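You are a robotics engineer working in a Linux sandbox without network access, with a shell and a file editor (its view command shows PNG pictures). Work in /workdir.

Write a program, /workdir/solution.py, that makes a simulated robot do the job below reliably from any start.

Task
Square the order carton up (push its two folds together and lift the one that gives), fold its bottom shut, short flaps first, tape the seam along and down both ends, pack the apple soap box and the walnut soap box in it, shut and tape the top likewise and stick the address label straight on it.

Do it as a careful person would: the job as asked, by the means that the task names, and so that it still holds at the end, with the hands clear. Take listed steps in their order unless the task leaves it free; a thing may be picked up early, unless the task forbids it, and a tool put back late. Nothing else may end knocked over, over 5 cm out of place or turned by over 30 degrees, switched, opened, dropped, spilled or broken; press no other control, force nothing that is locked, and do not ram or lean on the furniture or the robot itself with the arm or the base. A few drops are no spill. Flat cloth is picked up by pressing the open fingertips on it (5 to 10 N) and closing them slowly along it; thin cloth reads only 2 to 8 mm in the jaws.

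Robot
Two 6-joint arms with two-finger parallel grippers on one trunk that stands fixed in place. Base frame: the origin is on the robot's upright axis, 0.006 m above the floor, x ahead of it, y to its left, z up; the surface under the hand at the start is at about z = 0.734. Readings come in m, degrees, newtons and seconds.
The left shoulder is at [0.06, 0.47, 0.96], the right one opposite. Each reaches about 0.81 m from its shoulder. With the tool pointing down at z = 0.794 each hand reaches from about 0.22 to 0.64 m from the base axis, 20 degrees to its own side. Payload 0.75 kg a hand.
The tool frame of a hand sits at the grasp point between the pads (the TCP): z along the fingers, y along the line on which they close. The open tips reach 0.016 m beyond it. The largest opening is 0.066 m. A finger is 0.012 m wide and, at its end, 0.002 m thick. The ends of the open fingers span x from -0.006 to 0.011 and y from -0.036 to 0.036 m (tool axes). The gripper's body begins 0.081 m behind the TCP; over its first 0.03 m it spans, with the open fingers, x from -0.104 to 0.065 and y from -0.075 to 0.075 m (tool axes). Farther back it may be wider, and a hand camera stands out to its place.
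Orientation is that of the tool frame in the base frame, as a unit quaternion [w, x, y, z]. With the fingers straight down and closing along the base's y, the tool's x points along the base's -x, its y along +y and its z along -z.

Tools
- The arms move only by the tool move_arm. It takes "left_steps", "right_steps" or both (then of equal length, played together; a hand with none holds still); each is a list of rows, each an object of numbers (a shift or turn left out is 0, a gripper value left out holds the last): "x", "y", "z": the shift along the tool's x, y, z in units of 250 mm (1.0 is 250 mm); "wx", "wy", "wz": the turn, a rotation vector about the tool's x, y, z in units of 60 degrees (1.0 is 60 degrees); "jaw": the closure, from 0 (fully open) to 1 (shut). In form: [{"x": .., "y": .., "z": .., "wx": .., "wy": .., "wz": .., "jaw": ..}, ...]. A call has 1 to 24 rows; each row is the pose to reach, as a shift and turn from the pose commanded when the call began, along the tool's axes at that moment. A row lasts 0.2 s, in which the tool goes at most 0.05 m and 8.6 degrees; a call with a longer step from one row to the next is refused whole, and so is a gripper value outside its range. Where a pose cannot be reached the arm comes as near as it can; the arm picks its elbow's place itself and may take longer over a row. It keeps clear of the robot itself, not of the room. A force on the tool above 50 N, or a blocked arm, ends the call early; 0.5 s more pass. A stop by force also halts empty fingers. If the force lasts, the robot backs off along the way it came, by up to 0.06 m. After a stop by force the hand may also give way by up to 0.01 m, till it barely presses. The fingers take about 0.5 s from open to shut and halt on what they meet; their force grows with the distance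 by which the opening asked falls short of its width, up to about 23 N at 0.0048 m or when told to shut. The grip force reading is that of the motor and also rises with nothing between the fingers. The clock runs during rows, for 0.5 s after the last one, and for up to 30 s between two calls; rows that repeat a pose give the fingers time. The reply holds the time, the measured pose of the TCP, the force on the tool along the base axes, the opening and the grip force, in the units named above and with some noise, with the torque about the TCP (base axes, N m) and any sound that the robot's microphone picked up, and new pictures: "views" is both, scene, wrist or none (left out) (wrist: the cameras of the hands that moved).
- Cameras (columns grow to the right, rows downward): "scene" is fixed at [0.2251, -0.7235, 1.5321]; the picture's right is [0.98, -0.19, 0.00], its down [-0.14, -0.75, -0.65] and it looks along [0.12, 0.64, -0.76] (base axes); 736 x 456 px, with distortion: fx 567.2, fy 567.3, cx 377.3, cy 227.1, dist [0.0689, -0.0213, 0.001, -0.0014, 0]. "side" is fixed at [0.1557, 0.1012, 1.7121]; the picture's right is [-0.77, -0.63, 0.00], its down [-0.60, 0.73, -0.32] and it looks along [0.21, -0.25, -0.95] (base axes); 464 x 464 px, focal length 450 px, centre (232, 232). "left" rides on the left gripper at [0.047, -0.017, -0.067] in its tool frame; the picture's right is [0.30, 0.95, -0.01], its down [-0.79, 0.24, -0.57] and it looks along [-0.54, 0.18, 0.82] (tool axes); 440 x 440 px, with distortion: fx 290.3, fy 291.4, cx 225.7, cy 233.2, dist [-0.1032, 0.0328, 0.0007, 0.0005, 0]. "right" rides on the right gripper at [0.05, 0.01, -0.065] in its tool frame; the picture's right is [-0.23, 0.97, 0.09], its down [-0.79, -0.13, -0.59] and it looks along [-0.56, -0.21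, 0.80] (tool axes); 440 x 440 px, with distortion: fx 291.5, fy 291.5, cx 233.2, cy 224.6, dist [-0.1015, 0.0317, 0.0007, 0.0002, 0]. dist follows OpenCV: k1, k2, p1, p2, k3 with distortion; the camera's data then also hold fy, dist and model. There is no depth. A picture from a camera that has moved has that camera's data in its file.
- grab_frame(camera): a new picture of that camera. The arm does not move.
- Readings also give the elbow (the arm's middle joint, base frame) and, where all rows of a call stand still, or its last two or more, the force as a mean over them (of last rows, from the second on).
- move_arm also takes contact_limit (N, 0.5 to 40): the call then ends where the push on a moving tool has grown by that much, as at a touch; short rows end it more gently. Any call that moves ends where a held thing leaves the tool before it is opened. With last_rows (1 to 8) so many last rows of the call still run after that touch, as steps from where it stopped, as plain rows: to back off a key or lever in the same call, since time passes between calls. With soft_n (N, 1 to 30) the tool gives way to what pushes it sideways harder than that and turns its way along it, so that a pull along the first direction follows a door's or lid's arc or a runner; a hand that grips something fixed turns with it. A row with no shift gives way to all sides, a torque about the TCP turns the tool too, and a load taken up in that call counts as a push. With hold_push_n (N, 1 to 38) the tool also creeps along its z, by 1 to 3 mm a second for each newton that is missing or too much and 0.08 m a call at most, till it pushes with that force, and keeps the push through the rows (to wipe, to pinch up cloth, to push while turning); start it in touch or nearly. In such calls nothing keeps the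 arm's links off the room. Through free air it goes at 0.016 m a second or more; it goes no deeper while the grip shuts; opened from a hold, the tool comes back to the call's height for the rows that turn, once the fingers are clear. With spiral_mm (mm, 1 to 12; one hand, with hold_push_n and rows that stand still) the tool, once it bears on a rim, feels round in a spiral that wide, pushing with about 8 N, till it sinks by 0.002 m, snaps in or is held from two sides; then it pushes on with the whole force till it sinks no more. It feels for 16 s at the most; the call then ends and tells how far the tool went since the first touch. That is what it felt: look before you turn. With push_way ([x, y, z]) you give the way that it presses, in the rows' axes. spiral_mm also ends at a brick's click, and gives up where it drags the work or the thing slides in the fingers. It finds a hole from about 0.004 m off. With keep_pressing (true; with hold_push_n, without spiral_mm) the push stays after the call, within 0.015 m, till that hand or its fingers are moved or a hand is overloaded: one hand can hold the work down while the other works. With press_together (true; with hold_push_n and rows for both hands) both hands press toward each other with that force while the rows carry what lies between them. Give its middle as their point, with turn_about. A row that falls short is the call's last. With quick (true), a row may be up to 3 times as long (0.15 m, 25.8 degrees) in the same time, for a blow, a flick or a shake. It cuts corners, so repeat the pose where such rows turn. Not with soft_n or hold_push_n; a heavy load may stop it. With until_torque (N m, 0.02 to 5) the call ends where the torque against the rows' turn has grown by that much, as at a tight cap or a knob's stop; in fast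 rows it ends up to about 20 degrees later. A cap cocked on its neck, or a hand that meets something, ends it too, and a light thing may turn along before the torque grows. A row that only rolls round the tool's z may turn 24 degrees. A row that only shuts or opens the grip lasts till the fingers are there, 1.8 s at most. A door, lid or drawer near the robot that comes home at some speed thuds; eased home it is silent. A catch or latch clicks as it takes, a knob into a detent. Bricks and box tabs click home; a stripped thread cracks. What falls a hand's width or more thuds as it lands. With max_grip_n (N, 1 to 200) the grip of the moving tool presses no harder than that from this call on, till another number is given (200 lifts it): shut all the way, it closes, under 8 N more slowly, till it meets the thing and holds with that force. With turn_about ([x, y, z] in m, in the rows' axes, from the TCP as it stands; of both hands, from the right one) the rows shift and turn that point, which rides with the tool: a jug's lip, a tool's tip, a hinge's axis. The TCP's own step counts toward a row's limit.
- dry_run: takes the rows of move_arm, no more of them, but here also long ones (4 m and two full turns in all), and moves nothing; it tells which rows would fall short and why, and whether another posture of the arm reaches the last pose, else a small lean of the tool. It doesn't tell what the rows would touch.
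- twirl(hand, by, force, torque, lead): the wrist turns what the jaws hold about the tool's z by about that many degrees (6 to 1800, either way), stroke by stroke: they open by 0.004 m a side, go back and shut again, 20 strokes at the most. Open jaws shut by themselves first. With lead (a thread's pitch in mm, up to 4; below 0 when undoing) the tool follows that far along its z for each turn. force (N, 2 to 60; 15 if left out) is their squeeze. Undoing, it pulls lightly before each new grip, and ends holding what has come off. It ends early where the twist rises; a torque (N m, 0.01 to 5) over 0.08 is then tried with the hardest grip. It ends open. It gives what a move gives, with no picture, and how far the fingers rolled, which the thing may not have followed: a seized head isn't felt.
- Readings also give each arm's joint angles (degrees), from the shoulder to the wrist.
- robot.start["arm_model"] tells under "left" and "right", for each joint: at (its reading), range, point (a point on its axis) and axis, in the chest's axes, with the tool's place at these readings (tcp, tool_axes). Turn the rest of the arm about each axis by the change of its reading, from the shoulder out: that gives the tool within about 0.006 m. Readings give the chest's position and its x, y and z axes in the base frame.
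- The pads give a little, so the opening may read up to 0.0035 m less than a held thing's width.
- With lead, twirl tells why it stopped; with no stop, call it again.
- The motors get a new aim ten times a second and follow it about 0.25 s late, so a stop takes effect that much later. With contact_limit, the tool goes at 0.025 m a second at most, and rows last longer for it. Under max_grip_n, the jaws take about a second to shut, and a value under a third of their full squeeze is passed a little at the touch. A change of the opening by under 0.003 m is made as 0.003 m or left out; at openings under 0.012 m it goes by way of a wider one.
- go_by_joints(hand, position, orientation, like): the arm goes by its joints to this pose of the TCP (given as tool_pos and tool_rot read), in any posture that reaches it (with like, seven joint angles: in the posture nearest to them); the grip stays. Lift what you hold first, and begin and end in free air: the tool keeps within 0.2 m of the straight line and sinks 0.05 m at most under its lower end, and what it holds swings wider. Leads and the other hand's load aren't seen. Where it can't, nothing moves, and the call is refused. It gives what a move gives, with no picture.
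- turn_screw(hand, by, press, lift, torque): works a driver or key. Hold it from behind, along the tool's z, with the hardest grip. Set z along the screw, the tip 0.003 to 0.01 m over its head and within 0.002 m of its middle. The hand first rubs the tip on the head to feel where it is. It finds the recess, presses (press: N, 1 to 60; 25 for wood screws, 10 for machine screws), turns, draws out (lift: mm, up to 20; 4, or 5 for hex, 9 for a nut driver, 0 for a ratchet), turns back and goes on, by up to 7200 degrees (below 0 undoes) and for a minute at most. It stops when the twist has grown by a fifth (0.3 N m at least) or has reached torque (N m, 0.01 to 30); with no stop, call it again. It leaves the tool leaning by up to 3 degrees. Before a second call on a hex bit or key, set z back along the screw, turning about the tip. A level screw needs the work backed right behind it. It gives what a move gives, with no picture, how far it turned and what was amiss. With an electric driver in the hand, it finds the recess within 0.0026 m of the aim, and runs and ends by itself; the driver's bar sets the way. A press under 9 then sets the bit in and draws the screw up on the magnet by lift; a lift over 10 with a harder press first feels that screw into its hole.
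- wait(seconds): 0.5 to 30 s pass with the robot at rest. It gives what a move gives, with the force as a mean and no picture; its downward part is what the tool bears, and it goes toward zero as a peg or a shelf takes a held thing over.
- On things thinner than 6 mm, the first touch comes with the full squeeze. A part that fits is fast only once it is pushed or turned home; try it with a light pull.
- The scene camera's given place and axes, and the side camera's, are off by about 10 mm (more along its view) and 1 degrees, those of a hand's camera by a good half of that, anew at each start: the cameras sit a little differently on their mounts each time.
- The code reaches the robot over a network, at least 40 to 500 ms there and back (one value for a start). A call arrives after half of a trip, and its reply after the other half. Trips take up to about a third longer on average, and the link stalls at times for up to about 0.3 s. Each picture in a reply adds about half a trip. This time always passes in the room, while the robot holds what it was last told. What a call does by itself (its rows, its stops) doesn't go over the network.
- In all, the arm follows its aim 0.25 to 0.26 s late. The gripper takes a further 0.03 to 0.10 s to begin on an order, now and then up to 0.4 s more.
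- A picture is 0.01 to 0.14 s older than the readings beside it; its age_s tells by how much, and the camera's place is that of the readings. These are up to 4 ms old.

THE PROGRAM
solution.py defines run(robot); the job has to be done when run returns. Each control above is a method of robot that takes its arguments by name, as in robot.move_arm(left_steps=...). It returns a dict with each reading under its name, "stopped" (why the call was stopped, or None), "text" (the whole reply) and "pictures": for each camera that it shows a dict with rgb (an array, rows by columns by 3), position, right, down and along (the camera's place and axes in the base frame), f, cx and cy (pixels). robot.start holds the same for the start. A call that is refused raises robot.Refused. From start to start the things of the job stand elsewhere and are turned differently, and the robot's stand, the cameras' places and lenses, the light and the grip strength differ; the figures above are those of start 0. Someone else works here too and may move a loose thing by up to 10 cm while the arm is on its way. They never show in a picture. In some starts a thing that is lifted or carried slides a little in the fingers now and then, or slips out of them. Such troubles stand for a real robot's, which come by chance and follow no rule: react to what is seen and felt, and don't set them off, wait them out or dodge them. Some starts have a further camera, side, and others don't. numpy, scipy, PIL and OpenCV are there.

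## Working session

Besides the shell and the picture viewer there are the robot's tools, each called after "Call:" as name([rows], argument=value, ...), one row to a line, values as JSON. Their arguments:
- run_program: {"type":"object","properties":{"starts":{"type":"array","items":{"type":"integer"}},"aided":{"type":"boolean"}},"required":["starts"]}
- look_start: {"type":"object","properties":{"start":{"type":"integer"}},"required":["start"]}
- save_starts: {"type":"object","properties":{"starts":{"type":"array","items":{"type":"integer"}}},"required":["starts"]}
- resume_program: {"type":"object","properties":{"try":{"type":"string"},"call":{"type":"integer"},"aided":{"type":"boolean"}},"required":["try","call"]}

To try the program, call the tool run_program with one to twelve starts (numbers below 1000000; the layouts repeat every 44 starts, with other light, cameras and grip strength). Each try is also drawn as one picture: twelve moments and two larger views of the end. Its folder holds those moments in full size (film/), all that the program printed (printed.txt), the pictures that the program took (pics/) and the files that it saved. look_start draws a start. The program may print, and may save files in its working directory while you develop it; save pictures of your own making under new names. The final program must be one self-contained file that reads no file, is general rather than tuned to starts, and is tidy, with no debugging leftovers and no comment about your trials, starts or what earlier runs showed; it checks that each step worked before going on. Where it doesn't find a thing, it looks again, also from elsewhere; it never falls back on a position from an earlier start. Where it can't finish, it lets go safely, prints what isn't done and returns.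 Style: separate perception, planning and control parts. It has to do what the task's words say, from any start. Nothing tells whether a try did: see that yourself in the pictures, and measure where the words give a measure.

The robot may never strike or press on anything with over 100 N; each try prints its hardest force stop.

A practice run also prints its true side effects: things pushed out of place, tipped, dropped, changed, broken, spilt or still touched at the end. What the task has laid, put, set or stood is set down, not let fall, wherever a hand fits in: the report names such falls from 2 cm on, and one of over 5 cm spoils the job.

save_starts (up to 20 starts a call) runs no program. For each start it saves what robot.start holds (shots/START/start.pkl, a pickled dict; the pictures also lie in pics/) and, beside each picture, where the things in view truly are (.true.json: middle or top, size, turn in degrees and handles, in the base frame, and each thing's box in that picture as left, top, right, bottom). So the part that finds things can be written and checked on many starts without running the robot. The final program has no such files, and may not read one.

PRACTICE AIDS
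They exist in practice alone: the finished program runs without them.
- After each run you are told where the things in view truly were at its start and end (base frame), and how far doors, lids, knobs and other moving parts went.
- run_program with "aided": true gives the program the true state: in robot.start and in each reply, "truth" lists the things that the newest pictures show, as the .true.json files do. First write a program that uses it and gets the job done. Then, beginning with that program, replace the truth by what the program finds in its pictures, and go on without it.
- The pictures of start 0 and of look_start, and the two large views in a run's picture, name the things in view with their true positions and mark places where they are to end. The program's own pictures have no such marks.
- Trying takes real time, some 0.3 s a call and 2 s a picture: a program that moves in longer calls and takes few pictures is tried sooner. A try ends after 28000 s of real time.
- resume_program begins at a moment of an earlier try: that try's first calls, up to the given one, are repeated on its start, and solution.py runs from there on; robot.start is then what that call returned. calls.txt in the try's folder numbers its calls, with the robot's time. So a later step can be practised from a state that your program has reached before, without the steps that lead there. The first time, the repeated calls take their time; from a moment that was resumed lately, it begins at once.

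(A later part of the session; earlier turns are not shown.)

```bash
cd /workdir && cat src/60_planning.py src/68_places.py
```

```text
# ======================================================================================
# Planning: motions, the choice among them, and ways through free air
# ======================================================================================

JOINT_COST = np.array([1.0, 1.0, 1.0, 0.6, 0.7, 0.6])
ROOM_WALLS = Boxes.spanning((0.82, 1, -1.2, 1, 0.5, 2), (-0.5, 1, 0.6, 0.8, 0.5, 2))


def headroom(q):
    """How many degrees the joints are from their limits and the arm from full stretch."""
    room = np.minimum((q - LIMITS[:, 0]).min(-1), (LIMITS[:, 1] - q).min(-1))
    return np.nan_to_num(np.minimum(np.degrees(room), np.degrees(q[..., 2]) - 24), nan=-99)


class Motion:
    """What one hand or both are to do, as a series of keys in one or more phases.

    A key holds, for each hand, its pose T, its opening and the force with which it pushes; the pace at which the key
    is approached (step and turn for a row, least number of rows); and work, the thing that is handled, as boxes.
    """

    def __init__(self, hands, T, gap, work=Boxes(), force=0.0, cost=0.0):
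        self.hands = (hands,) if isinstance(hands, str) else tuple(hands)
        self.keys, self.phase, self.cost, self.breadth = [], 0, cost, 0.0
        self.q, self.make, self.choice, self.grip, self.load, self.around = None, None, None, None, {}, Boxes()
        self.to(T, gap, force, work)

    def to(self, T=None, gap=None, force=None, work=None, step=0.02, turn=6, rows=1, carry=False):
        """Go on to a further key; what is left out stays as it was. With carry, the work moves with the first hand."""
        count, last = len(self.hands), self.keys[-1] if self.keys else None
        T = last.T if T is None else np.reshape(T, (count, 4, 4))
        gap = last.gap if gap is None else np.broadcast_to(gap, count)
        force = last.force if force is None else np.broadcast_to(force, (count, 3))
        work = last.work if work is None else work
        way = steps(last.T, T, 0.04, 20) if last else [T]
        for part, poses in zip(np.arange(1, len(way) + 1) / len(way), way):
            self.keys.append(SimpleNamespace(
                T=poses, gap=gap, force=force if part == 1 else last.force + part * (force - last.force), phase=self.phase,
                work=work.at(poses[0] @ inverse(last.T[0])) if carry else work, step=step, turn=turn, rows=rows))
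        return self

    def by(self, shift, **how):
        return self.to(shifted(self.keys[-1].T, shift), **how)

    def then(self):
        """Begin the next phase."""
        self.phase += 1
        return self

    def series(self, name):
        return np.array([getattr(key, name) for key in self.keys])

    def gaps(self):
        """The openings, which are no narrower than what is held."""
        return np.maximum(self.series("gap"), self.breadth)

    def work(self):
        return Boxes(np.array([key.work.T for key in self.keys]), self.keys[0].work.half)


def alternatives(make, *things, **choices):
    """The motions that make gives for these things, for every combination of the choices."""
    for values in product(*choices.values()):
        choice = dict(zip(choices, values))
        motion = make(*things, **choice)
        if motion:
            motion.make, motion.choice = make, choice
            yield motion


def only(choice):
    """A choice that has been made, in the form of choices."""
    return {name: [value] for name, value in choice.items()}


def path_over(nodes, free):
    """A free path from the first posture to the second by way of the others, whose links are checked only when needed."""
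    def line(i, j):
        return np.linspace(nodes[i], nodes[j], int(np.degrees(np.linalg.norm(nodes[j] - nodes[i])) / 3) + 2)

    @lru_cache(None)
    def linked(i, j):
        return free(line(i, j)).all()

    cost = (((nodes[:, None] - nodes) * JOINT_COST) ** 2).sum(2) + 0.01
    for _ in range(150):
        onward, way = shortest_path(cost, "D", indices=1, return_predecessors=True)[1], [0]
        if onward[0] < 0:
            break
        while way[-1] != 1 and linked(way[-1], onward[way[-1]]):
            way.append(onward[way[-1]])
        if way[-1] == 1:
            path, i = [nodes[:1]], 0
            while i != 1:
                j = next(j for j in way[::-1] if linked(i, j))
                path, i = path + [line(i, j)[1:]], j
            return np.vstack(path)
        cost[way[-1], onward[way[-1]]] = cost[onward[way[-1]], way[-1]] = np.inf
    return None


class Planner:
    """Chooses among motions, and finds ways to them, that keep the arms clear of the room, the things and each other."""

    def __init__(self, arms, things):
        self.arms, self.things = arms, things
        self.random = np.random.default_rng(0)
        self.table_edge = None

    def on_table(self, points):
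        """How far all the points lie inside the table's edge."""
        return apply(inverse(self.table_edge), points)[..., 0].min()

    def furniture(self, without=()):
        return sum((thing.solids() for name, thing in self.things.items() if name not in without), STAND + ROOM_WALLS)

    def obstacles(self, moving, without=()):
        table = Boxes.spanning((0, 1, -1.2, 1, 0.5, self.things["carton"].table))
        return sum((self.arms.boxes(hand) for hand in HANDS if hand not in (*moving, *without)), self.furniture(without) + table)

    def postures(self, motion):
        """Choose how each wrist is bent. Gives the cost of that, which is infinite where the arm can't follow."""
        T, total = motion.series("T"), 0.0
        motion.q = []
        for k, hand in enumerate(motion.hands):
            both = [self.arms.models[hand].backward(T[:, k], flipped) for flipped in (False, True)]
            costs = [np.inf, np.inf]
            for flipped, q in enumerate(both):
                room, jump = headroom(q).min(), abs(np.diff(q, axis=0)).max(initial=0)
                if room > 3 and jump < 0.9:
                    travel = np.linalg.norm((q[0] - self.arms.goal[hand]) * JOINT_COST)
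                    costs[flipped] = 0.05 * max(15 - room, 0) + max(jump - 0.5, 0) + 0.15 * travel
            flipped = int(costs[1] < costs[0])
            motion.q.append(both[flipped])
            total += min(costs)
        return total

    def tightness(self, motion, obstacles, furniture, margin):
        """The cost of the narrow places on a motion, which is infinite where it would hit something."""
        gaps, count = motion.gaps(), len(motion.hands)
        work, load = motion.work(), {**self.arms.load, **motion.load}
        whole, bodies = ([self.arms.models[hand].boxes(motion.q[k], gaps[:, k], tips, load[hand] if tips or not len(work.half) else Boxes())
                          for k, hand in enumerate(motion.hands)] for tips in (True, False))
        room = min(min(bodies[k].clearance(obstacles).min(), whole[k].clearance(furniture + motion.around).min()) for k in range(count))
        if count == 2 and room > margin:
            room = min(room, whole[0].clearance(whole[1]).min() - 0.005)
        if room < margin:
            return np.inf
        near = min(body.clearance(work, 0.02).min() for body in bodies)
        swept = work.clearance(furniture, 0.03)
        if near < 0 or swept.min() < min(0.008, swept[0] - 0.002):
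            return np.inf
        return 40 * max(margin + 0.025 - room, 0) + 60 * max(0.012 - near, 0) + 40 * (0.03 - swept.min())

    def feasible(self, motions, without=(), margin=0.005, only_better=False):
        """The motions that can be done, with their costs completed; the things named don't count as obstacles."""
        obstacles = {hands: self.obstacles(hands, without) for hands in (HANDS[:1], HANDS[1:], HANDS)}
        furniture, best = self.furniture(without), np.inf
        for motion in sorted(motions, key=lambda motion: motion.cost):
            if motion.cost < best:
                motion.cost += self.postures(motion)
            if motion.cost < best:
                motion.cost += self.tightness(motion, obstacles[motion.hands], furniture, margin)
            if motion.cost < best:
                best = motion.cost if only_better else best
                yield motion

    def options(self, name, thing, make, **choices):
        """The alternatives of a motion. Where each hand has its styles, only the best of either hand are paired."""
        if "styles" not in choices:
            yield from alternatives(make, thing, **choices)
            return
        styles = choices.pop("styles")
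        for values in product(*choices.values()):
            choice, best = {key: [value] for key, value in zip(choices, values)}, []
            for hand in HANDS:
                alone = alternatives(make, thing, styles=[{hand: style} for style in styles] * all(best), **choice)
                best.append([motion.choice["styles"] for motion in sorted(self.feasible(alone, (name, *HANDS)), key=lambda m: m.cost)[:4]])
            yield from alternatives(make, thing, styles=[{**left, **right} for left, right in product(*best)], **choice)

    def best(self, motions, without=(), margin=0.005):
        return min(self.feasible(motions, without, margin, only_better=True), key=lambda motion: motion.cost, default=None)

    def choose(self, purpose, motions, without=(), margin=0.005):
        motion = self.best(motions, without, margin)
        if not motion:
            raise Trouble("no way to " + purpose)
        return motion

    def swept(self, motion, work=True):
        """The space that arms and work take up, key by key."""
        arms = zip(motion.hands, motion.q, motion.gaps().T)
        return sum((self.arms.models[hand].boxes(q, gap, load=motion.load.get(hand, Boxes())) for hand, q, gap in arms),
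                   motion.work() if work else Boxes())

    def given(self, **things):
        """A planner for which these things are there, or are so."""
        other = copy.copy(self)
        other.things = dict(self.things, **things)
        return other

    def keeping_clear(self, zone):
        """A planner that also avoids a swept space."""
        boxes = Boxes(zone.T.reshape(-1, 4, 4), np.tile(zone.half, (len(zone.T), 1)))
        return self.given(zone=Thing(0, 0, 0, 0).changed(local_solids=boxes))

    def route(self, hand, goal, gap):
        """A path in joint space: straight if that is free, else over a random road map, with less margin if need be."""
        model, obstacles = self.arms.models[hand], self.obstacles([hand])
        ends = np.array([self.arms.goal[hand], goal])

        def room(q):
            return model.boxes(q, gap, load=self.arms.load[hand]).clearance(obstacles)

        def free(q):
            away = np.linalg.norm((q[:, None] - ends) * JOINT_COST, axis=2)
            return room(q) >= np.minimum(margin, (room_at_ends - 0.003 + margin * away).min(1))

        room_at_ends = room(ends)
        for count, margin in ((0, 0.035), (200, 0.035), (500, 0.025), (800, 0.015)):
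            along = np.clip(self.random.uniform(-0.5, 1.5, (count, 1)) + self.random.normal(0, 0.2, (count, 6)), 0, 1)
            aside = self.random.normal([0, -0.6, -0.1, 0, 0, 0], [0.5, 0.3, 0.35, 0.4, 0.5, 0.3], (count, 6)) * (0.8 + count / 700)
            lifts = pose(self.random.normal(UP, 0.5, (count // 6, 3)) * self.random.uniform(0.02, 0.3, (count // 6, 1)))
            nodes = np.vstack([ends[0] + (goal - ends[0]) * along + self.random.uniform(0, 1, (count, 1)) * aside,
                               *(model.backward(lifts @ model.forward(q), q[4] < -model.offsets[4]) for q in ends)])
            nodes = np.vstack([ends, nodes[headroom(nodes) > 4]])
            path = path_over(nodes[free(nodes)], free)
            if path is not None:
                return path
        raise Trouble(f"no free way for the {hand} arm")

    def retreat(self, hand):
        """A short, straight motion that gains the hand as much room as it can."""
        T, model = self.arms.target(hand), self.arms.models[hand]
        ways = unit([-T[:3, 2], *product((-1, 0, 1), (-1, 0, 1), (0.2, 1, 3))])
        q = model.backward(shifted(T, np.multiply.outer((0.01, 0.03, 0.06), ways)), self.arms.flipped(hand))
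        room = model.boxes(np.nan_to_num(q), self.arms.opening(hand), load=self.arms.load[hand]).clearance(self.obstacles([hand]))
        gains = np.where(headroom(q) > 0, room, -1).sum(0) + 0.005 * ways[:, 2]
        return self.arms.here(hand).by(0.06 * ways[gains.argmax()], step=0.008)

    def viewpoints(self, hand, mount, target, distances, slant=0.5, count=150, way=-UP):
        """Poses from which the hand's camera looks at the target, past its fingers and roughly this way."""
        for _ in range(count):
            sight = unit(self.random.normal(0, slant, 3) * [1, 1, 0] + way)
            camera = pose(target - sight * self.random.uniform(*distances), axes(sight, heading(self.random.uniform(0, 360))))
            yield Motion(hand, camera @ pose(R=spin(0, -0.15)) @ inverse(mount), self.arms.gap[hand], cost=0.6 * np.linalg.norm(sight - way) / slant)


# ======================================================================================
# Planning: where things are to be
# ======================================================================================

LOOSE = ("gun", *Soap.tints)
WORK_AREA = Boxes.spanning((0.2, 0.54, -0.27, 0.15, 0, 0.19), (0.2, 0.48, -0.38, 0.23, 0, 0.04))


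def room_from(thing, zones):
    return min(thing.solids().clearance(zone, 0.07).min() for zone in zones)


def squaring_plan(planner, carton):
    """The motions that slide the flat carton to a good place, if need be, and square it up, given that the loose things
    are out of the way. Where one slide doesn't do, it is just a slide or a pull to a better place."""
    loose = ("carton", *LOOSE)
    needs = Boxes.spanning((-0.2, -0.11, -0.08, 0.03, 0, 0.1), (0.26, 0.35, -0.04, 0.04, 0, 0.15), (-0.13, 0.26, -0.13, 0.13, 0, 0.15))
    goals = [carton.moved(by, np.clip(-85 - carton.yaw, -20, 20)) for by in product(spread(0.15, 0.025), repeat=2) if np.hypot(*by) > 0.02]
    T, furniture = np.array([goal.T for goal in goals]), planner.furniture(loose)
    costs = sum(weight * (0.02 - needs[k:k + 1].at(T).clearance(furniture, 0.02)) for k, weight in enumerate((15, 40, 60)))
    costs += 25 * np.maximum(np.linalg.norm((T @ [-LENGTH / 2, 0, 0, 1])[:, :2] - Arm("left").shoulder[:2], axis=1) - 0.6, 0)
    costs += [3 * apart(goal, carton) + 200 * max(0.07 - planner.on_table(goal.walls()[:, :3, 3]), 0) for goal in goals]
    plans, slides = [], []
    for goal in [carton] + [goals[k] for k in np.argsort(costs)[:30]]:
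        motions = [] if goal is carton else [planner.best(alternatives(sliding, carton, goal=[goal], **SLIDING_CHOICES), loose)]
        if all(motions):
            slides += motions
            motions += [planner.best(alternatives(squaring, goal.moved(off * Y), **SQUARING_CHOICES), loose) for off in (-0.004, 0.012)]
        if all(motions):
            plans.append((motions[-2].cost + motions[-1].cost + 1.6 * len(motions), motions))
            if len(plans) == 3 or motions[-2].cost + motions[-1].cost < 6.4:
                break
    if plans:
        return min(plans, key=lambda plan: plan[0])[1]
    return slides[:1] or [planner.choose("get at the carton", planner.options("carton", carton, way=[270], far=[0.05], **NUDGING), loose)]


def well_placed(planner, name, thing, zones, margin):
    """Is a loose thing clear of the zones and the work area, and can it be taken from there when it is needed?"""
    area = WORK_AREA.at(pose([thing.table * UP]))
    taking = planner.options(name, thing, **(dict(TAKING_GUN, lean=[42]) if name == "gun" else TAKING_SOAP))
    return room_from(thing, (area, *zones)) > margin and bool(planner.keeping_clear(area[:1]).best(taking, (name, "carton", *HANDS), margin))


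def free_places(planner, name):
    """Places on the table for a loose thing, the nearest first."""
    thing, furniture = planner.things[name], planner.furniture([name])
    if name == "gun":
        places = [thing.moved(by, turn) for *by, turn in product(spread(0.12, 0.02), np.arange(-0.16, 0.03, 0.02), spread(30, 15))]
    else:
        places = [thing.changed(x=x, y=y, yaw=thing.yaw + turn)
                  for x, y, turn in product(np.arange(0.28, 0.58, 0.04), np.arange(0.07, 0.4, 0.04), spread(90, 45))]
    for place in sorted(places, key=partial(apart, thing)):
        if room_from(place, [furniture]) > 0.025 and planner.on_table(apply(place.T, place.hold)) > 0.055:
            yield place.changed(cost=2 * apart(thing, place))


def close_to(thing):
    places = [thing.moved(by, turn) for *by, turn in product(spread(0.015, 0.015), spread(0.015, 0.015), spread(10, 10))]
    return [place.changed(cost=30 * apart(thing, place)) for place in places]


def moving_plan(planner, name, goals):
    """A motion that brings a loose thing to one of the goals, if there is one. The tape gun stays on the table."""
    thing, goals, skill = planner.things[name], list(goals), MOVING_GUN if name == "gun" else MOVING_SOAP
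    for hand in skill["hand"]:
        grasps = planner.feasible(planner.options(name, thing, **dict(skill, hand=[hand], goal=[thing])), (name, *HANDS))
        for grasp in sorted(grasps, key=lambda grasp: grasp.cost)[:6]:
            choices = dict(only(grasp.choice), goal=goals, height=skill["height"] + [0.045, 0.09] * (name != "gun"))
            motion = planner.best(alternatives(moving, thing, **choices), (name, *HANDS))
            if motion:
                return motion
    return None


def tidying_plans(planner, zones):
    """Gives names of loose things that are not well placed, with motions, or None, that would help: first those that
    bring them to a good place, then those that bring or push them to where the left hand has room to take them."""
    def in_the_open(soap):
        grasps = planner.options(name, soap, goal=[soap], **MOVING_SOAP_PLAINLY)
        return planner.on_table(soap.place) > 0.05 and planner.best(grasps, (name, *HANDS), 0.012)

    astray = [name for name, thing in planner.things.items() if name in LOOSE and not well_placed(planner, name, thing, zones, 0.01)]
    soaps = {name: planner.things[name] for name in astray if name != "gun"}
    for name in sorted(astray, key=lambda name: -planner.things[name].y):
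        good = (place for place in free_places(planner, name) if well_placed(planner, name, place, zones, 0.024))
        yield name, moving_plan(planner, name, islice(good, 0, 48, 3))
    for name, soap in soaps.items():
        nearer = (place for place in free_places(planner, name) if (place.place - soap.place) @ heading(140) > 0.05)
        yield name, moving_plan(planner, name, islice(filter(in_the_open, nearer), 16))
    for (name, soap), far, way in product(soaps.items(), (0.03, 0.05, 0.08), (0, 90, 180, 270)):
        if in_the_open(soap.moved(far * heading(soap.yaw + way))):
            yield name, planner.best(planner.options(name, soap, way=[way], far=[far], **NUDGING), (name, *HANDS))


def flipped(carton):
    return Carton(carton.x, carton.y, carton.yaw, carton.table).changed(below=90.0, corner=180 - carton.corner)


def flipping_in_place(carton, **how):
    return handling(carton, goal=flipped(carton), **how)


class Station:
    """A place for the carton at which certain motions can be done. It lies round about x, y and the seam's azimuth."""

    def __init__(self, x, y, azimuth, *skills):
        self.usual, self.skills = np.array([x, y, azimuth]), skills

    def cost(self, planner, carton, skills=None):
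        planner, total = planner.given(carton=carton), 0.0
        for skill in skills or self.skills:
            name = "feeder" if skill is TAKING_LABEL else "carton"
            motion = planner.best(planner.options(name, planner.things[name], **skill), (name, *HANDS))
            if not motion:
                return np.inf
            total += motion.cost
        return total

    def find(self, planner, carton, after, way):
        """The best place to which the carton can be brought this way, or else one part of the way to it; after is its
        shape from then on."""
        offsets = np.array(list(product(spread(0.1, 0.025), spread(0.075, 0.025), spread(16, 8))))
        now, furniture = np.r_[carton.middle[:2, 3], azimuth(seam_of(carton)[1])], planner.furniture(["carton"])

        def goal(k, part=1.0):
            return after.changed(**dict(zip(("x", "y", "yaw"), now + part * (self.usual + offsets[k] - now))))

        @lru_cache(None)
        def roughly(k):
            there = goal(k)
            room, inside = there.solids().clearance(furniture, 0.05), planner.on_table(there.walls()[:, :3, 3])
            aside = np.cross(heading((there.yaw + now[2]) / 2), there.place - carton.place) @ UP * (after is carton)
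            cost = np.linalg.norm(offsets[k] / (0.06, 0.04, 14)) + 30 * (0.05 - room) + 60 * max(0.025 - inside, 0) + 30 * abs(aside)
            return np.inf if room < 0.012 or inside < -0.025 else cost

        @lru_cache(None)
        def closely(k):
            cost = roughly(k) + (roughly(k) < np.inf and 0.5 * self.cost(planner, goal(k)))
            os.environ.get("WHY") and D("  station", goal(k).place[:2], goal(k).yaw, cost, WHYST(self, planner, carton, goal(k), way))  #D
            return cost

        for part in (1.0, 0.6, 0.3, 0.0):
            places = (k for k in sorted(range(len(offsets)), key=roughly)[:60] if closely(k) < np.inf)
            costs = ((closely(k) + 0.5 * self.cost(planner, carton, [dict(way, goal=[goal(k, part)])]), k) for k in places)
            found = list(islice((entry for entry in costs if entry[0] < np.inf), 3))
            if found:
                return goal(min(found)[1], part)
        raise Trouble("no place to work on the carton")


FOLDING_STATION = Station(0.39, -0.05, 112, FOLDING[SHORT])
TAPING_STATION = Station(0.42, -0.095, 138, dict(TAPING, held=[HeldGun(49)], first=[90], last=[28]), HOLDING_ASTRIDE, HOLDING_ASIDE)
SHUTTING_STATION = Station(*TAPING_STATION.usual, *TAPING_STATION.skills, FOLDING[LONG])
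FLIPPING_STATION = Station(0.39, -0.055, 100, dict(LIFTING, make=flipping_in_place, turn=(180, -180)))
PACKING_STATION = Station(0.37, -0.02, 108, *(dict(PACKING, hand=["left"], slot=[slot]) for slot in (-1, 1)))
LABEL_STATION = Station(0.38, -0.13, 140, TAKING_LABEL, *(dict(LAYING_LABEL, grip=[label_grip(-50, roll)]) for roll in (1, -1)))
```

```bash
cd /workdir && cat src/70_control.py src/80_job.py src/90_run.py
```

```text
# ======================================================================================
# Control
# ======================================================================================

ROW_NAMES, ROW_UNITS = ("x", "y", "z", "wx", "wy", "wz"), np.repeat([0.25, np.pi / 3], 3)


class Slipped(Trouble):
    """What a hand held has left it."""


class Arms:
    """Moves the arms along planned paths, making up for the friction and softness of their joints."""

    def __init__(self, robot, models):
        self.robot, self.reading, self.models = robot, robot.start, models
        self.aim = {hand: self.read_pose(hand) for hand in HANDS}  # the pose last commanded
        self.goal = {hand: self.joints(hand) for hand in HANDS}  # the posture that it should bring about
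        self.gap = dict.fromkeys(HANDS, OPEN)
        self.force = dict.fromkeys(HANDS, np.zeros(3))
        self.load = dict.fromkeys(HANDS, Boxes())  # what is carried, in the tool's frame, from its heavy middle to its working end
        self.weight = dict.fromkeys(HANDS, 0.0)
        self.sense = dict.fromkeys(HANDS, np.zeros(6))  # which way each joint last moved
        self.trim = dict.fromkeys(HANDS, np.zeros((2, 6)))  # the lag beyond the model's, for either sense
        self.heard = ""

    def read_pose(self, hand):
        return pose(self.reading[hand + "_tool_pos"], Rotation.from_quat(np.roll(self.reading[hand + "_tool_rot"], -1)).as_matrix())

    def joints(self, hand):
        return np.radians(np.delete(self.reading[hand + "_joint angles"], 2))

    def opening(self, hand):
        return self.reading[hand + "_finger_gap"]

    def flipped(self, hand):
        """Is the wrist bent backward?"""
        return (self.goal[hand] + self.models[hand].offsets)[4] < 0

    def give(self, hand, q, force):
        """How far the joints give when the hand bears its load and pushes with this force."""
        if not len(self.load[hand].half):
            return self.models[hand].give(q, force)
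        middle, end = self.load[hand].T[[0, -1], :3, 3]
        return self.models[hand].give(q, self.weight[hand] * UP, middle) + self.models[hand].give(q, force, end)

    def posture(self, hand):
        """The joint readings, less what the joints give unseen under load."""
        return self.joints(hand) - FLEX * self.give(hand, self.joints(hand), self.force[hand])

    def pose(self, hand):
        """Where the tool truly is."""
        return self.models[hand].forward(self.posture(hand))

    def target(self, hand):
        """Where the tool is meant to be."""
        return self.models[hand].forward(self.goal[hand])

    def spread(self):
        """How much farther apart the hands are than they are meant to be."""
        return np.subtract(*(np.linalg.norm((T("left") - T("right"))[:3, 3]) for T in (self.pose, self.target)))

    def boxes(self, hand):
        return self.models[hand].boxes(self.joints(hand), self.opening(hand), load=self.load[hand])

    def free(self, hand):
        return not len(self.load[hand].half) and not self.force[hand].any()

    def restate(self, hand):
        """Command the aim outright, so that the rows that follow count from a known pose."""
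        T = self.aim[hand]
        try:
            self.reading = self.robot.go_by_joints(hand=hand, position=T[:3, 3].tolist(), like=list(self.reading[hand + "_joint angles"]),
                                                   orientation=np.roll(Rotation.from_matrix(T[:3, :3]).as_quat(), 1).tolist())
        except self.robot.Refused:
            pass

    def command(self, hand, q, force, sense):
        """The pose to command so that the arm takes the posture q while the fingertips push with the force."""
        model = self.models[hand]
        trim = (self.trim[hand] * (1 + np.outer([-1, 1], sense))).sum(0) / 2
        q = np.clip(q + (1 + FLEX) * self.give(hand, q, force) - model.lag(q, sense) - trim, *(LIMITS + [0.01, -0.01]).T)
        return Arm(hand).forward(np.maximum(q, [-9, -9, 0.36, -9, -9, -9]))

    def follow(self, tracks, **options):
        """Play a track of (posture, opening, force) for each of the given hands."""
        hands, rows = list(tracks), []
        last = [(self.aim[hand], self.goal[hand], self.sense[hand]) for hand in hands]
        for states in zip(*tracks.values()):
            senses = [np.clip(sense + (q - goal) / 0.003, -1, 1) for (q, _, _), (_, goal, sense) in zip(states, last)]
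            aims = np.array([self.command(hand, q, force, sense) for hand, (q, _, force), sense in zip(hands, states, senses)])
            rows.append((aims, states, senses))
            last = [(aim, q, sense) for aim, (q, _, _), sense in zip(aims, states, senses)]
        while rows:
            before = [np.array([self.aim[hand] for hand in hands])] + [row[0] for row in rows]
            rows = [(aims, *row[1:]) for start, row in zip(before, rows) for aims in steps(start, row[0], 0.049, 8.5)]
            rows = rows[self.send(hands, rows[:24], **options):]

    def send(self, hands, rows, **call):
        """One call of move_arm; gives how many of the rows were played."""
        for k, hand in enumerate(hands):
            moves = twist(inverse(self.aim[hand]) @ np.array([aims[k] for aims, _, _ in rows])) / ROW_UNITS
            call[hand + "_steps"] = [dict(zip(ROW_NAMES, move), jaw=float(np.clip(1 - states[k][1] / OPEN, 0, 1)))
                                     for move, (_, states, _) in zip(moves.tolist(), rows)]
        self.reading = self.robot.move_arm(**call)
        self.heard += str(self.reading.get("heard"))
        stopped, where = self.reading["stopped"], re.search(r"stopped in row (\d+)", self.reading["text"])
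        played = min(max(int(where.group(1)), 1), len(rows)) if stopped and where else len(rows)
        for hand, aim, state, sense in zip(hands, *rows[played - 1]):
            self.aim[hand], self.sense[hand] = self.read_pose(hand) if stopped else aim, sense
            self.goal[hand], self.gap[hand], self.force[hand] = state
        if stopped and ("left the tool" not in stopped or any(len(self.load[hand].half) for hand in hands)):
            for hand in hands:
                self.goal[hand], self.force[hand] = self.joints(hand), np.zeros(3)
            raise (Slipped if "left the tool" in stopped else Trouble)(stopped)
        return played - bool(stopped)

    def travel(self, hand, path, gap, speed=1.0):
        """Go along a path in joint space, starting and ending softly."""
        T = Arm(hand).forward(path)
        work = np.maximum(effort(T[:-1], T[1:], 0.044, 7.7), np.degrees(abs(np.diff(path, axis=0))).max(1) / 12) / speed
        count = int(work.sum()) + 3
        pace = np.minimum(np.minimum(np.arange(count) + 1, count - np.arange(count)), 3)
        marks = np.cumsum(pace) / pace.sum() * work.sum()
        rows = np.transpose([np.interp(marks, np.r_[0, np.cumsum(work)], joint) for joint in path.T])
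        self.trim[hand] = self.trim[hand] * (count < 5)
        self.follow({hand: [(q, gap if 2 * k >= count - 3 else self.gap[hand], np.zeros(3)) for k, q in enumerate(rows)]})

    def play(self, motion, *phases, back=False):
        """Play a motion, or some phases of it, from where the hands are."""
        tracks = {hand: [] for hand in motion.hands}
        T, force, gap = (np.array([now(hand) for hand in motion.hands]) for now in (self.target, self.force.get, self.gap.get))
        for key in motion.keys[::-1 if back else 1]:
            if key.phase in phases or not phases:
                way = steps(T, key.T, key.step, key.turn, key.rows)
                for part, poses in zip(np.arange(1, len(way) + 1) / len(way), way):
                    for hand, at, push, opening in zip(motion.hands, poses, force + part * (key.force - force), gap + part * (key.gap - gap)):
                        q = self.models[hand].backward(at, self.flipped(hand))
                        if headroom(q) < -3:
                            raise Trouble(f"the {hand} arm doesn't reach")
                        tracks[hand].append((q, opening, push))
                T, force, gap = key.T, key.force, key.gap
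        self.follow(tracks)

    def here(self, hands, **how):
        """A motion that begins where the hands are."""
        hands = (hands,) if isinstance(hands, str) else hands
        return Motion(hands, *([now(hand) for hand in hands] for now in (self.target, self.gap.get)), force=[self.force[hand] for hand in hands], **how)

    def true_up(self, hands, tolerance=0.0012):
        """In free air: correct the command till the joints read as they should."""
        for _ in range(3):
            astray = [hand for hand in hands if effort(self.pose(hand), self.target(hand), tolerance, 1) > 1]
            for hand in astray:
                off, sense = self.posture(hand) - self.goal[hand], self.sense[hand]
                self.trim[hand] = self.trim[hand] + off * np.clip(1 + 0.6 * np.outer([-1, 1], sense), 0, 1)
                self.sense[hand] = np.where(abs(off) > 0.002, -np.sign(off), sense)
            if astray:
                self.follow({hand: [(self.goal[hand], self.gap[hand], self.force[hand])] for hand in astray})

    def start(self, motion):
        """From close by, come exactly to where a motion begins."""
        self.play(Motion(motion.hands, motion.keys[0].T, motion.keys[0].gap))
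        self.true_up(motion.hands)

    def grip(self, hand, force=200):
        self.follow({hand: [(self.goal[hand], 0.0, self.force[hand])] * 6}, max_grip_n=force)

    def carry(self, hand, load, weight):
        self.load[hand], self.weight[hand] = load, weight

    def release(self, hand, gap=OPEN):
        self.load[hand] = Boxes()
        self.follow({hand: [(self.goal[hand], gap, self.force[hand])] * 3}, max_grip_n=200)

    def wait(self, seconds):
        self.reading = self.robot.wait(seconds=seconds)


# ======================================================================================
# The job
# ======================================================================================

TABLE_GUESS = 0.737
SEARCHES = {  # where on the table to search: the thing at the middle of that area, its half size, turns and step
    "carton": (LyingCarton(0.39, -0.13, -90, TABLE_GUESS), (0.22, 0.3), (42, 3.5), 0.012),
    "leaflet": (Leaflet(0.75, -0.15, -90, TABLE_GUESS), (0.2, 0.4), (40, 4), 0.012),
    "feeder": (Feeder(0.5, 0.15, -90, TABLE_GUESS), (0.27, 0.4), (64, 8), 0.009),
    "gun": (Gun(0.46, -0.55, 10, TABLE_GUESS), (0.22, 0.22), (77, 7), 0.009),
    **{name: (Soap(0.45, 0.1, 0, TABLE_GUESS).changed(tint=tint), (0.3, 0.45), (84, 12), 0.007) for name, tint in Soap.tints.items()}}


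class Worker:
    """Looking and reaching, as all steps of the job use them."""

    def __init__(self, robot):
        self.robot, self.things, self.views = robot, {}, []
        self.carried = {}  # for a hand: the name of a thing, how it lay, and the hand's pose on it
        self.calibration = Calibration(robot.start["pictures"])
        self.fixed = [name for name in self.calibration.cameras if name not in HANDS]
        self.arms = Arms(robot, self.calibration.arms)
        self.planner = Planner(self.arms, self.things)
        self.mounts = {hand: inverse(self.arms.read_pose(hand)) @ self.view(hand, robot.start).given for hand in HANDS}

    def view(self, camera, reply=None, margin=0.008):
        picture = (reply or self.robot.grab_frame(camera=camera))["pictures"][camera]
        joints, gaps = ({hand: read(hand) for hand in HANDS} for read in (self.arms.joints, self.arms.opening))
        return self.calibration.prepare(View(camera, picture, joints, gaps), margin)

    def look(self, *hands, margin=0.008):
        return [self.view(camera, margin=margin) for camera in (*self.fixed, *hands)]

    def go(self, hand, q, gap=None):
        gap = self.arms.gap[hand] if gap is None else gap
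        if abs(q - self.arms.goal[hand]).max() > 0.002 or gap != self.arms.gap[hand]:
            path = self.planner.route(hand, q, max(gap, self.arms.gap[hand]))
            self.arms.travel(hand, path, gap, 0.6 if len(self.arms.load[hand].half) else 1.0)

    def approach(self, motion):
        """Bring the hands to where a motion begins, the one whose place is free first."""
        moves = list(zip(motion.hands, (q[0] for q in motion.q), motion.keys[0].gap))
        moves.sort(key=lambda move: -self.arms.models[move[0]].boxes(*move[1:]).clearance(self.arms.boxes(OTHER[move[0]])))
        for move in moves:
            self.go(*move)

    def park(self, *hands):
        for hand in hands:
            q = np.radians([-25 if hand == "right" else 0, -62, 150, 0, 55, 0])
            if abs(q - self.arms.goal[hand]).max() > 0.01:
                self.go(hand, q)
                self.arms.restate(hand)

    def look_at(self, hand, target, distances=(0.25, 0.4), slant=0.4, way=-UP):
        poses = self.planner.viewpoints(hand, self.mounts[hand], target, distances, slant, 250, way)
        self.approach(self.planner.choose("look there", poses, margin=0.03))
        return self.view(hand)

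    def search(self, name, views):
        thing, half, turns, step = SEARCHES[name]
        table = self.things["carton"].table if self.things else TABLE_GUESS
        return locate(turned(thing.changed(table=table), *turns), views, half, step, 5)

    def track(self, name, *hands, **expected):
        """Find a thing where it is expected, else round about, else from other places. Gives it as it is now."""
        thing = self.things[name] = self.things[name].changed(**expected)
        views = self.look(*hands)
        for wide in (0, 1, 1, 2, 2):
            found = follow(thing, views, wide)
            CMP(name, found, views)  #D
            if convincing(found, views):
                self.things[name], self.views = found, views
                return found
            if wide:
                free = [hand for hand in HANDS if self.arms.free(hand)]
                if not free:
                    break
                hand = min(free, key=lambda hand: np.linalg.norm(Arm(hand).shoulder - thing.place))
                self.park(*set(free) - {hand})
                views = [self.look_at(hand, thing.solids().corners().mean((0, 1)), (0.3, 0.45))] + self.look()
        raise Trouble(f"the {name} is not to be seen")

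    def notice_changes(self):
        """Has a loose thing gone from its place to another one that the last views show?"""
        moved = False
        for name in {*LOOSE, "feeder"} & set(self.things):
            thing = self.things[name]
            if not convincing(thing, self.views):
                found = follow(thing, self.views, 1)
                if convincing(found, self.views) and apart(found, thing) > 0.012 and agreement(found, self.views)[0] > 0.6:
                    D("moved!", name); CMP(name, found, self.views)  #D
                    self.things[name], moved = found, True
        return moved

    def reach(self, purpose, name, make, **choices):
        """Choose a motion on a thing and go to its start. Look again from there, and start anew if anything has moved."""
        for _ in range(4):
            before = self.things[name]
            motion = self.planner.choose(purpose, self.planner.options(name, before, make, **choices), [name])
            D(purpose, {k: v for k, v in motion.choice.items() if np.isscalar(v) or k == 'styles'}, motion.cost)  #D
            self.approach(motion)
            if apart(before, self.track(name, *filter(self.arms.free, motion.hands))) < 0.01 and not self.notice_changes():
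                motion = next(alternatives(make, self.things[name], **only(motion.choice)))
                self.arms.start(motion)
                return motion
        raise Trouble(f"the {name} doesn't stay where it is")

    def holds(self, hand, thing):
        return abs(self.arms.opening(hand) + 0.001 - thing.breadth) < 0.006

    def take_hold(self, hand, name):
        self.arms.grip(hand, self.things[name].squeeze)
        if not self.holds(hand, self.things[name]):
            raise Trouble(f"the {name} is not between the fingers")

    def take(self, name, **skill):
        motion = self.reach(f"take the {name}", name, **skill)
        hand, thing = motion.hands[0], self.things[name]
        self.arms.play(motion, 0)
        self.arms.true_up([hand])
        self.take_hold(hand, name)
        self.carried[hand] = name, self.things.pop(name), motion.grip
        self.arms.carry(hand, thing.solids().at(inverse(thing.T @ motion.grip)), thing.weight)
        self.arms.play(motion, 1)

    def put_back(self, hand):
        """Lay what the hand carries where it lay, or else find where it has fallen."""
        name, thing, grip = self.carried[hand]
        if self.holds(hand, thing):
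            motion = self.planner.choose(f"put the {name} back", alternatives(laying, thing=close_to(thing), hand=[hand], grip=[grip]), margin=0)
            self.approach(motion)
            self.arms.true_up([hand])
            self.arms.play(motion, 0)
            self.things[name] = motion.choice["thing"]
        else:
            motion, below = None, self.arms.pose(hand) @ inverse(grip)
            self.things[name] = thing.changed(x=below[0, 3], y=below[1, 3], yaw=azimuth(below[:3, 0]))
        del self.carried[hand]
        self.arms.release(hand, thing.gap)
        if motion:
            self.arms.play(motion, 1)

    def withdraw(self):
        """Stop pushing, let go of what is not being carried, and draw the hands back from whatever they touch."""
        self.arms.play(self.arms.here(HANDS).to(force=0, rows=4))
        for hand in HANDS:
            if self.arms.free(hand) and self.arms.opening(hand) > self.arms.gap[hand] + 0.003:
                self.arms.release(hand, min(self.arms.opening(hand) + 0.02, OPEN))
            if self.arms.boxes(hand).clearance(self.planner.obstacles([hand])) < 0.015:
                self.arms.play(self.planner.retreat(hand))

    def let_go(self):
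        """From whatever the hands were doing, put down what they carry and bring them clear."""
        self.withdraw()
        self.park(*set(HANDS) - set(self.carried))
        for hand in list(self.carried):
            self.put_back(hand)
            self.park(hand)

    def calibration_views(self, hand, carton, count=7):
        """Pictures of the flat carton from postures that differ as much as they can."""
        postures = np.zeros((0, 6))
        for farthest, slant in ((0.45, 0.6), (0.55, 0.8), (0.62, 0.9), (0.7, 0.9)):
            if len(postures) < 30:
                poses = self.planner.viewpoints(hand, self.mounts[hand], carton.middle[:3, 3], (farthest - 0.17, farthest), slant, 400)
                q = np.reshape([motion.q[0][0] for motion in self.planner.feasible(poses, margin=0.05)], (-1, 6))
                postures = np.vstack([postures, q[(headroom(q) > 10) & (abs(q[:, 3]) < 1.7) & (abs(q[:, 4]) > 0.25)]])
        chosen = [postures[0]]
        for _ in range(count):
            chosen.append(postures[np.linalg.norm((postures[:, None] - chosen) * [2, 2, 2, 1, 1.5, 0.6], axis=2).min(1).argmax()])
        views = []
        for q in sorted(chosen[1:], key=lambda q: q[5]):
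            self.go(hand, q)
            views.append(self.view(hand, margin=0.025))
        self.park(hand)
        return views

    def calibrate(self):
        """Find the errors of the arms' and cameras' readings, and the table's height, from the flat carton."""
        self.things.clear()
        first = self.search("carton", [self.view(self.fixed[0], self.robot.start, 0.025)])
        self.things.update(carton=first, unexplored=Unexplored(0, 0, 0, TABLE_GUESS))
        for hand in HANDS:
            self.arms.restate(hand)
        self.park(*HANDS)
        for enough in (0.72, 0.62, 0.5):
            views = self.look(margin=0.025)
            finds = [refine(first, views[:1])] + [self.search("carton", [view]) for view in views]
            carton = max(finds, key=lambda find: max(evidence(find, [view]) for view in views) * resemblance(find, views))
            for hand in HANDS:
                views += self.calibration_views(hand, carton)
            carton = self.calibration.begin(carton, views, self.mounts)
            CMP("carton", carton, views)  #D
            if all(agreement(carton, [view for view in views if view.name == hand])[0] > enough for hand in HANDS):
                self.things["carton"] = carton
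                return views
            self.calibration.adopt(0 * self.calibration.x)
            first = carton
        raise Trouble("the flat carton is not to be found")

    def survey(self):
        """Find all the things and the table's edge, and refine the calibration on them."""
        earlier = self.calibrate()
        views, missing, table = self.look(), list(SEARCHES)[1:], self.things["carton"].table
        for scatter in (0, 0.1, 0.1):
            for hand, spots in (("left", ((0.42, 0.28), (0.42, 0.05))), ("right", ((0.46, -0.53),))):
                spots = self.planner.random.uniform(-scatter, scatter, 2) + spots
                views += [self.look_at(hand, np.array([x, y, table]), (0.4, 0.48), 0.25) for x, y in spots]
                self.park(hand)
            for name in list(missing):
                thing = self.search(name, views)
                CMP(name, thing, views)  #D
                if convincing(thing, views):
                    self.things[name] = thing
                    missing.remove(name)
            if not missing:
                break
        if set(missing) - {"leaflet"}:
            raise Trouble("not to be found: " + ", ".join(missing))
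        del self.things["unexplored"]
        things = self.calibration.improve(list(self.things.values()), earlier + views, (3, 2, 1.5, 1))
        self.things.update(zip(list(self.things), things))
        self.planner.table_edge = table_edge(things, earlier + views)
        D("edge", self.planner.table_edge[:2, [0, 3]].ravel())  #D


def run(robot):
    job = Job(robot)

    def succeeds(*actions):
        try:
            for action in actions:
                action()
        except (Trouble, robot.Refused) as trouble:
            D(traceback.format_exc())  #D
            print("Trouble:", trouble)
            return False
        return True

    for k, (_, step) in enumerate(job.steps()):
        if not succeeds(step) and not any(succeeds(job.recover, step) for _ in range(3)):
            succeeds(job.let_go) or succeeds(job.withdraw)
            print("Not done:", "; ".join(words for words, _ in job.steps()[k:]))
            return
    print("The carton is packed, taped and labelled.")
```

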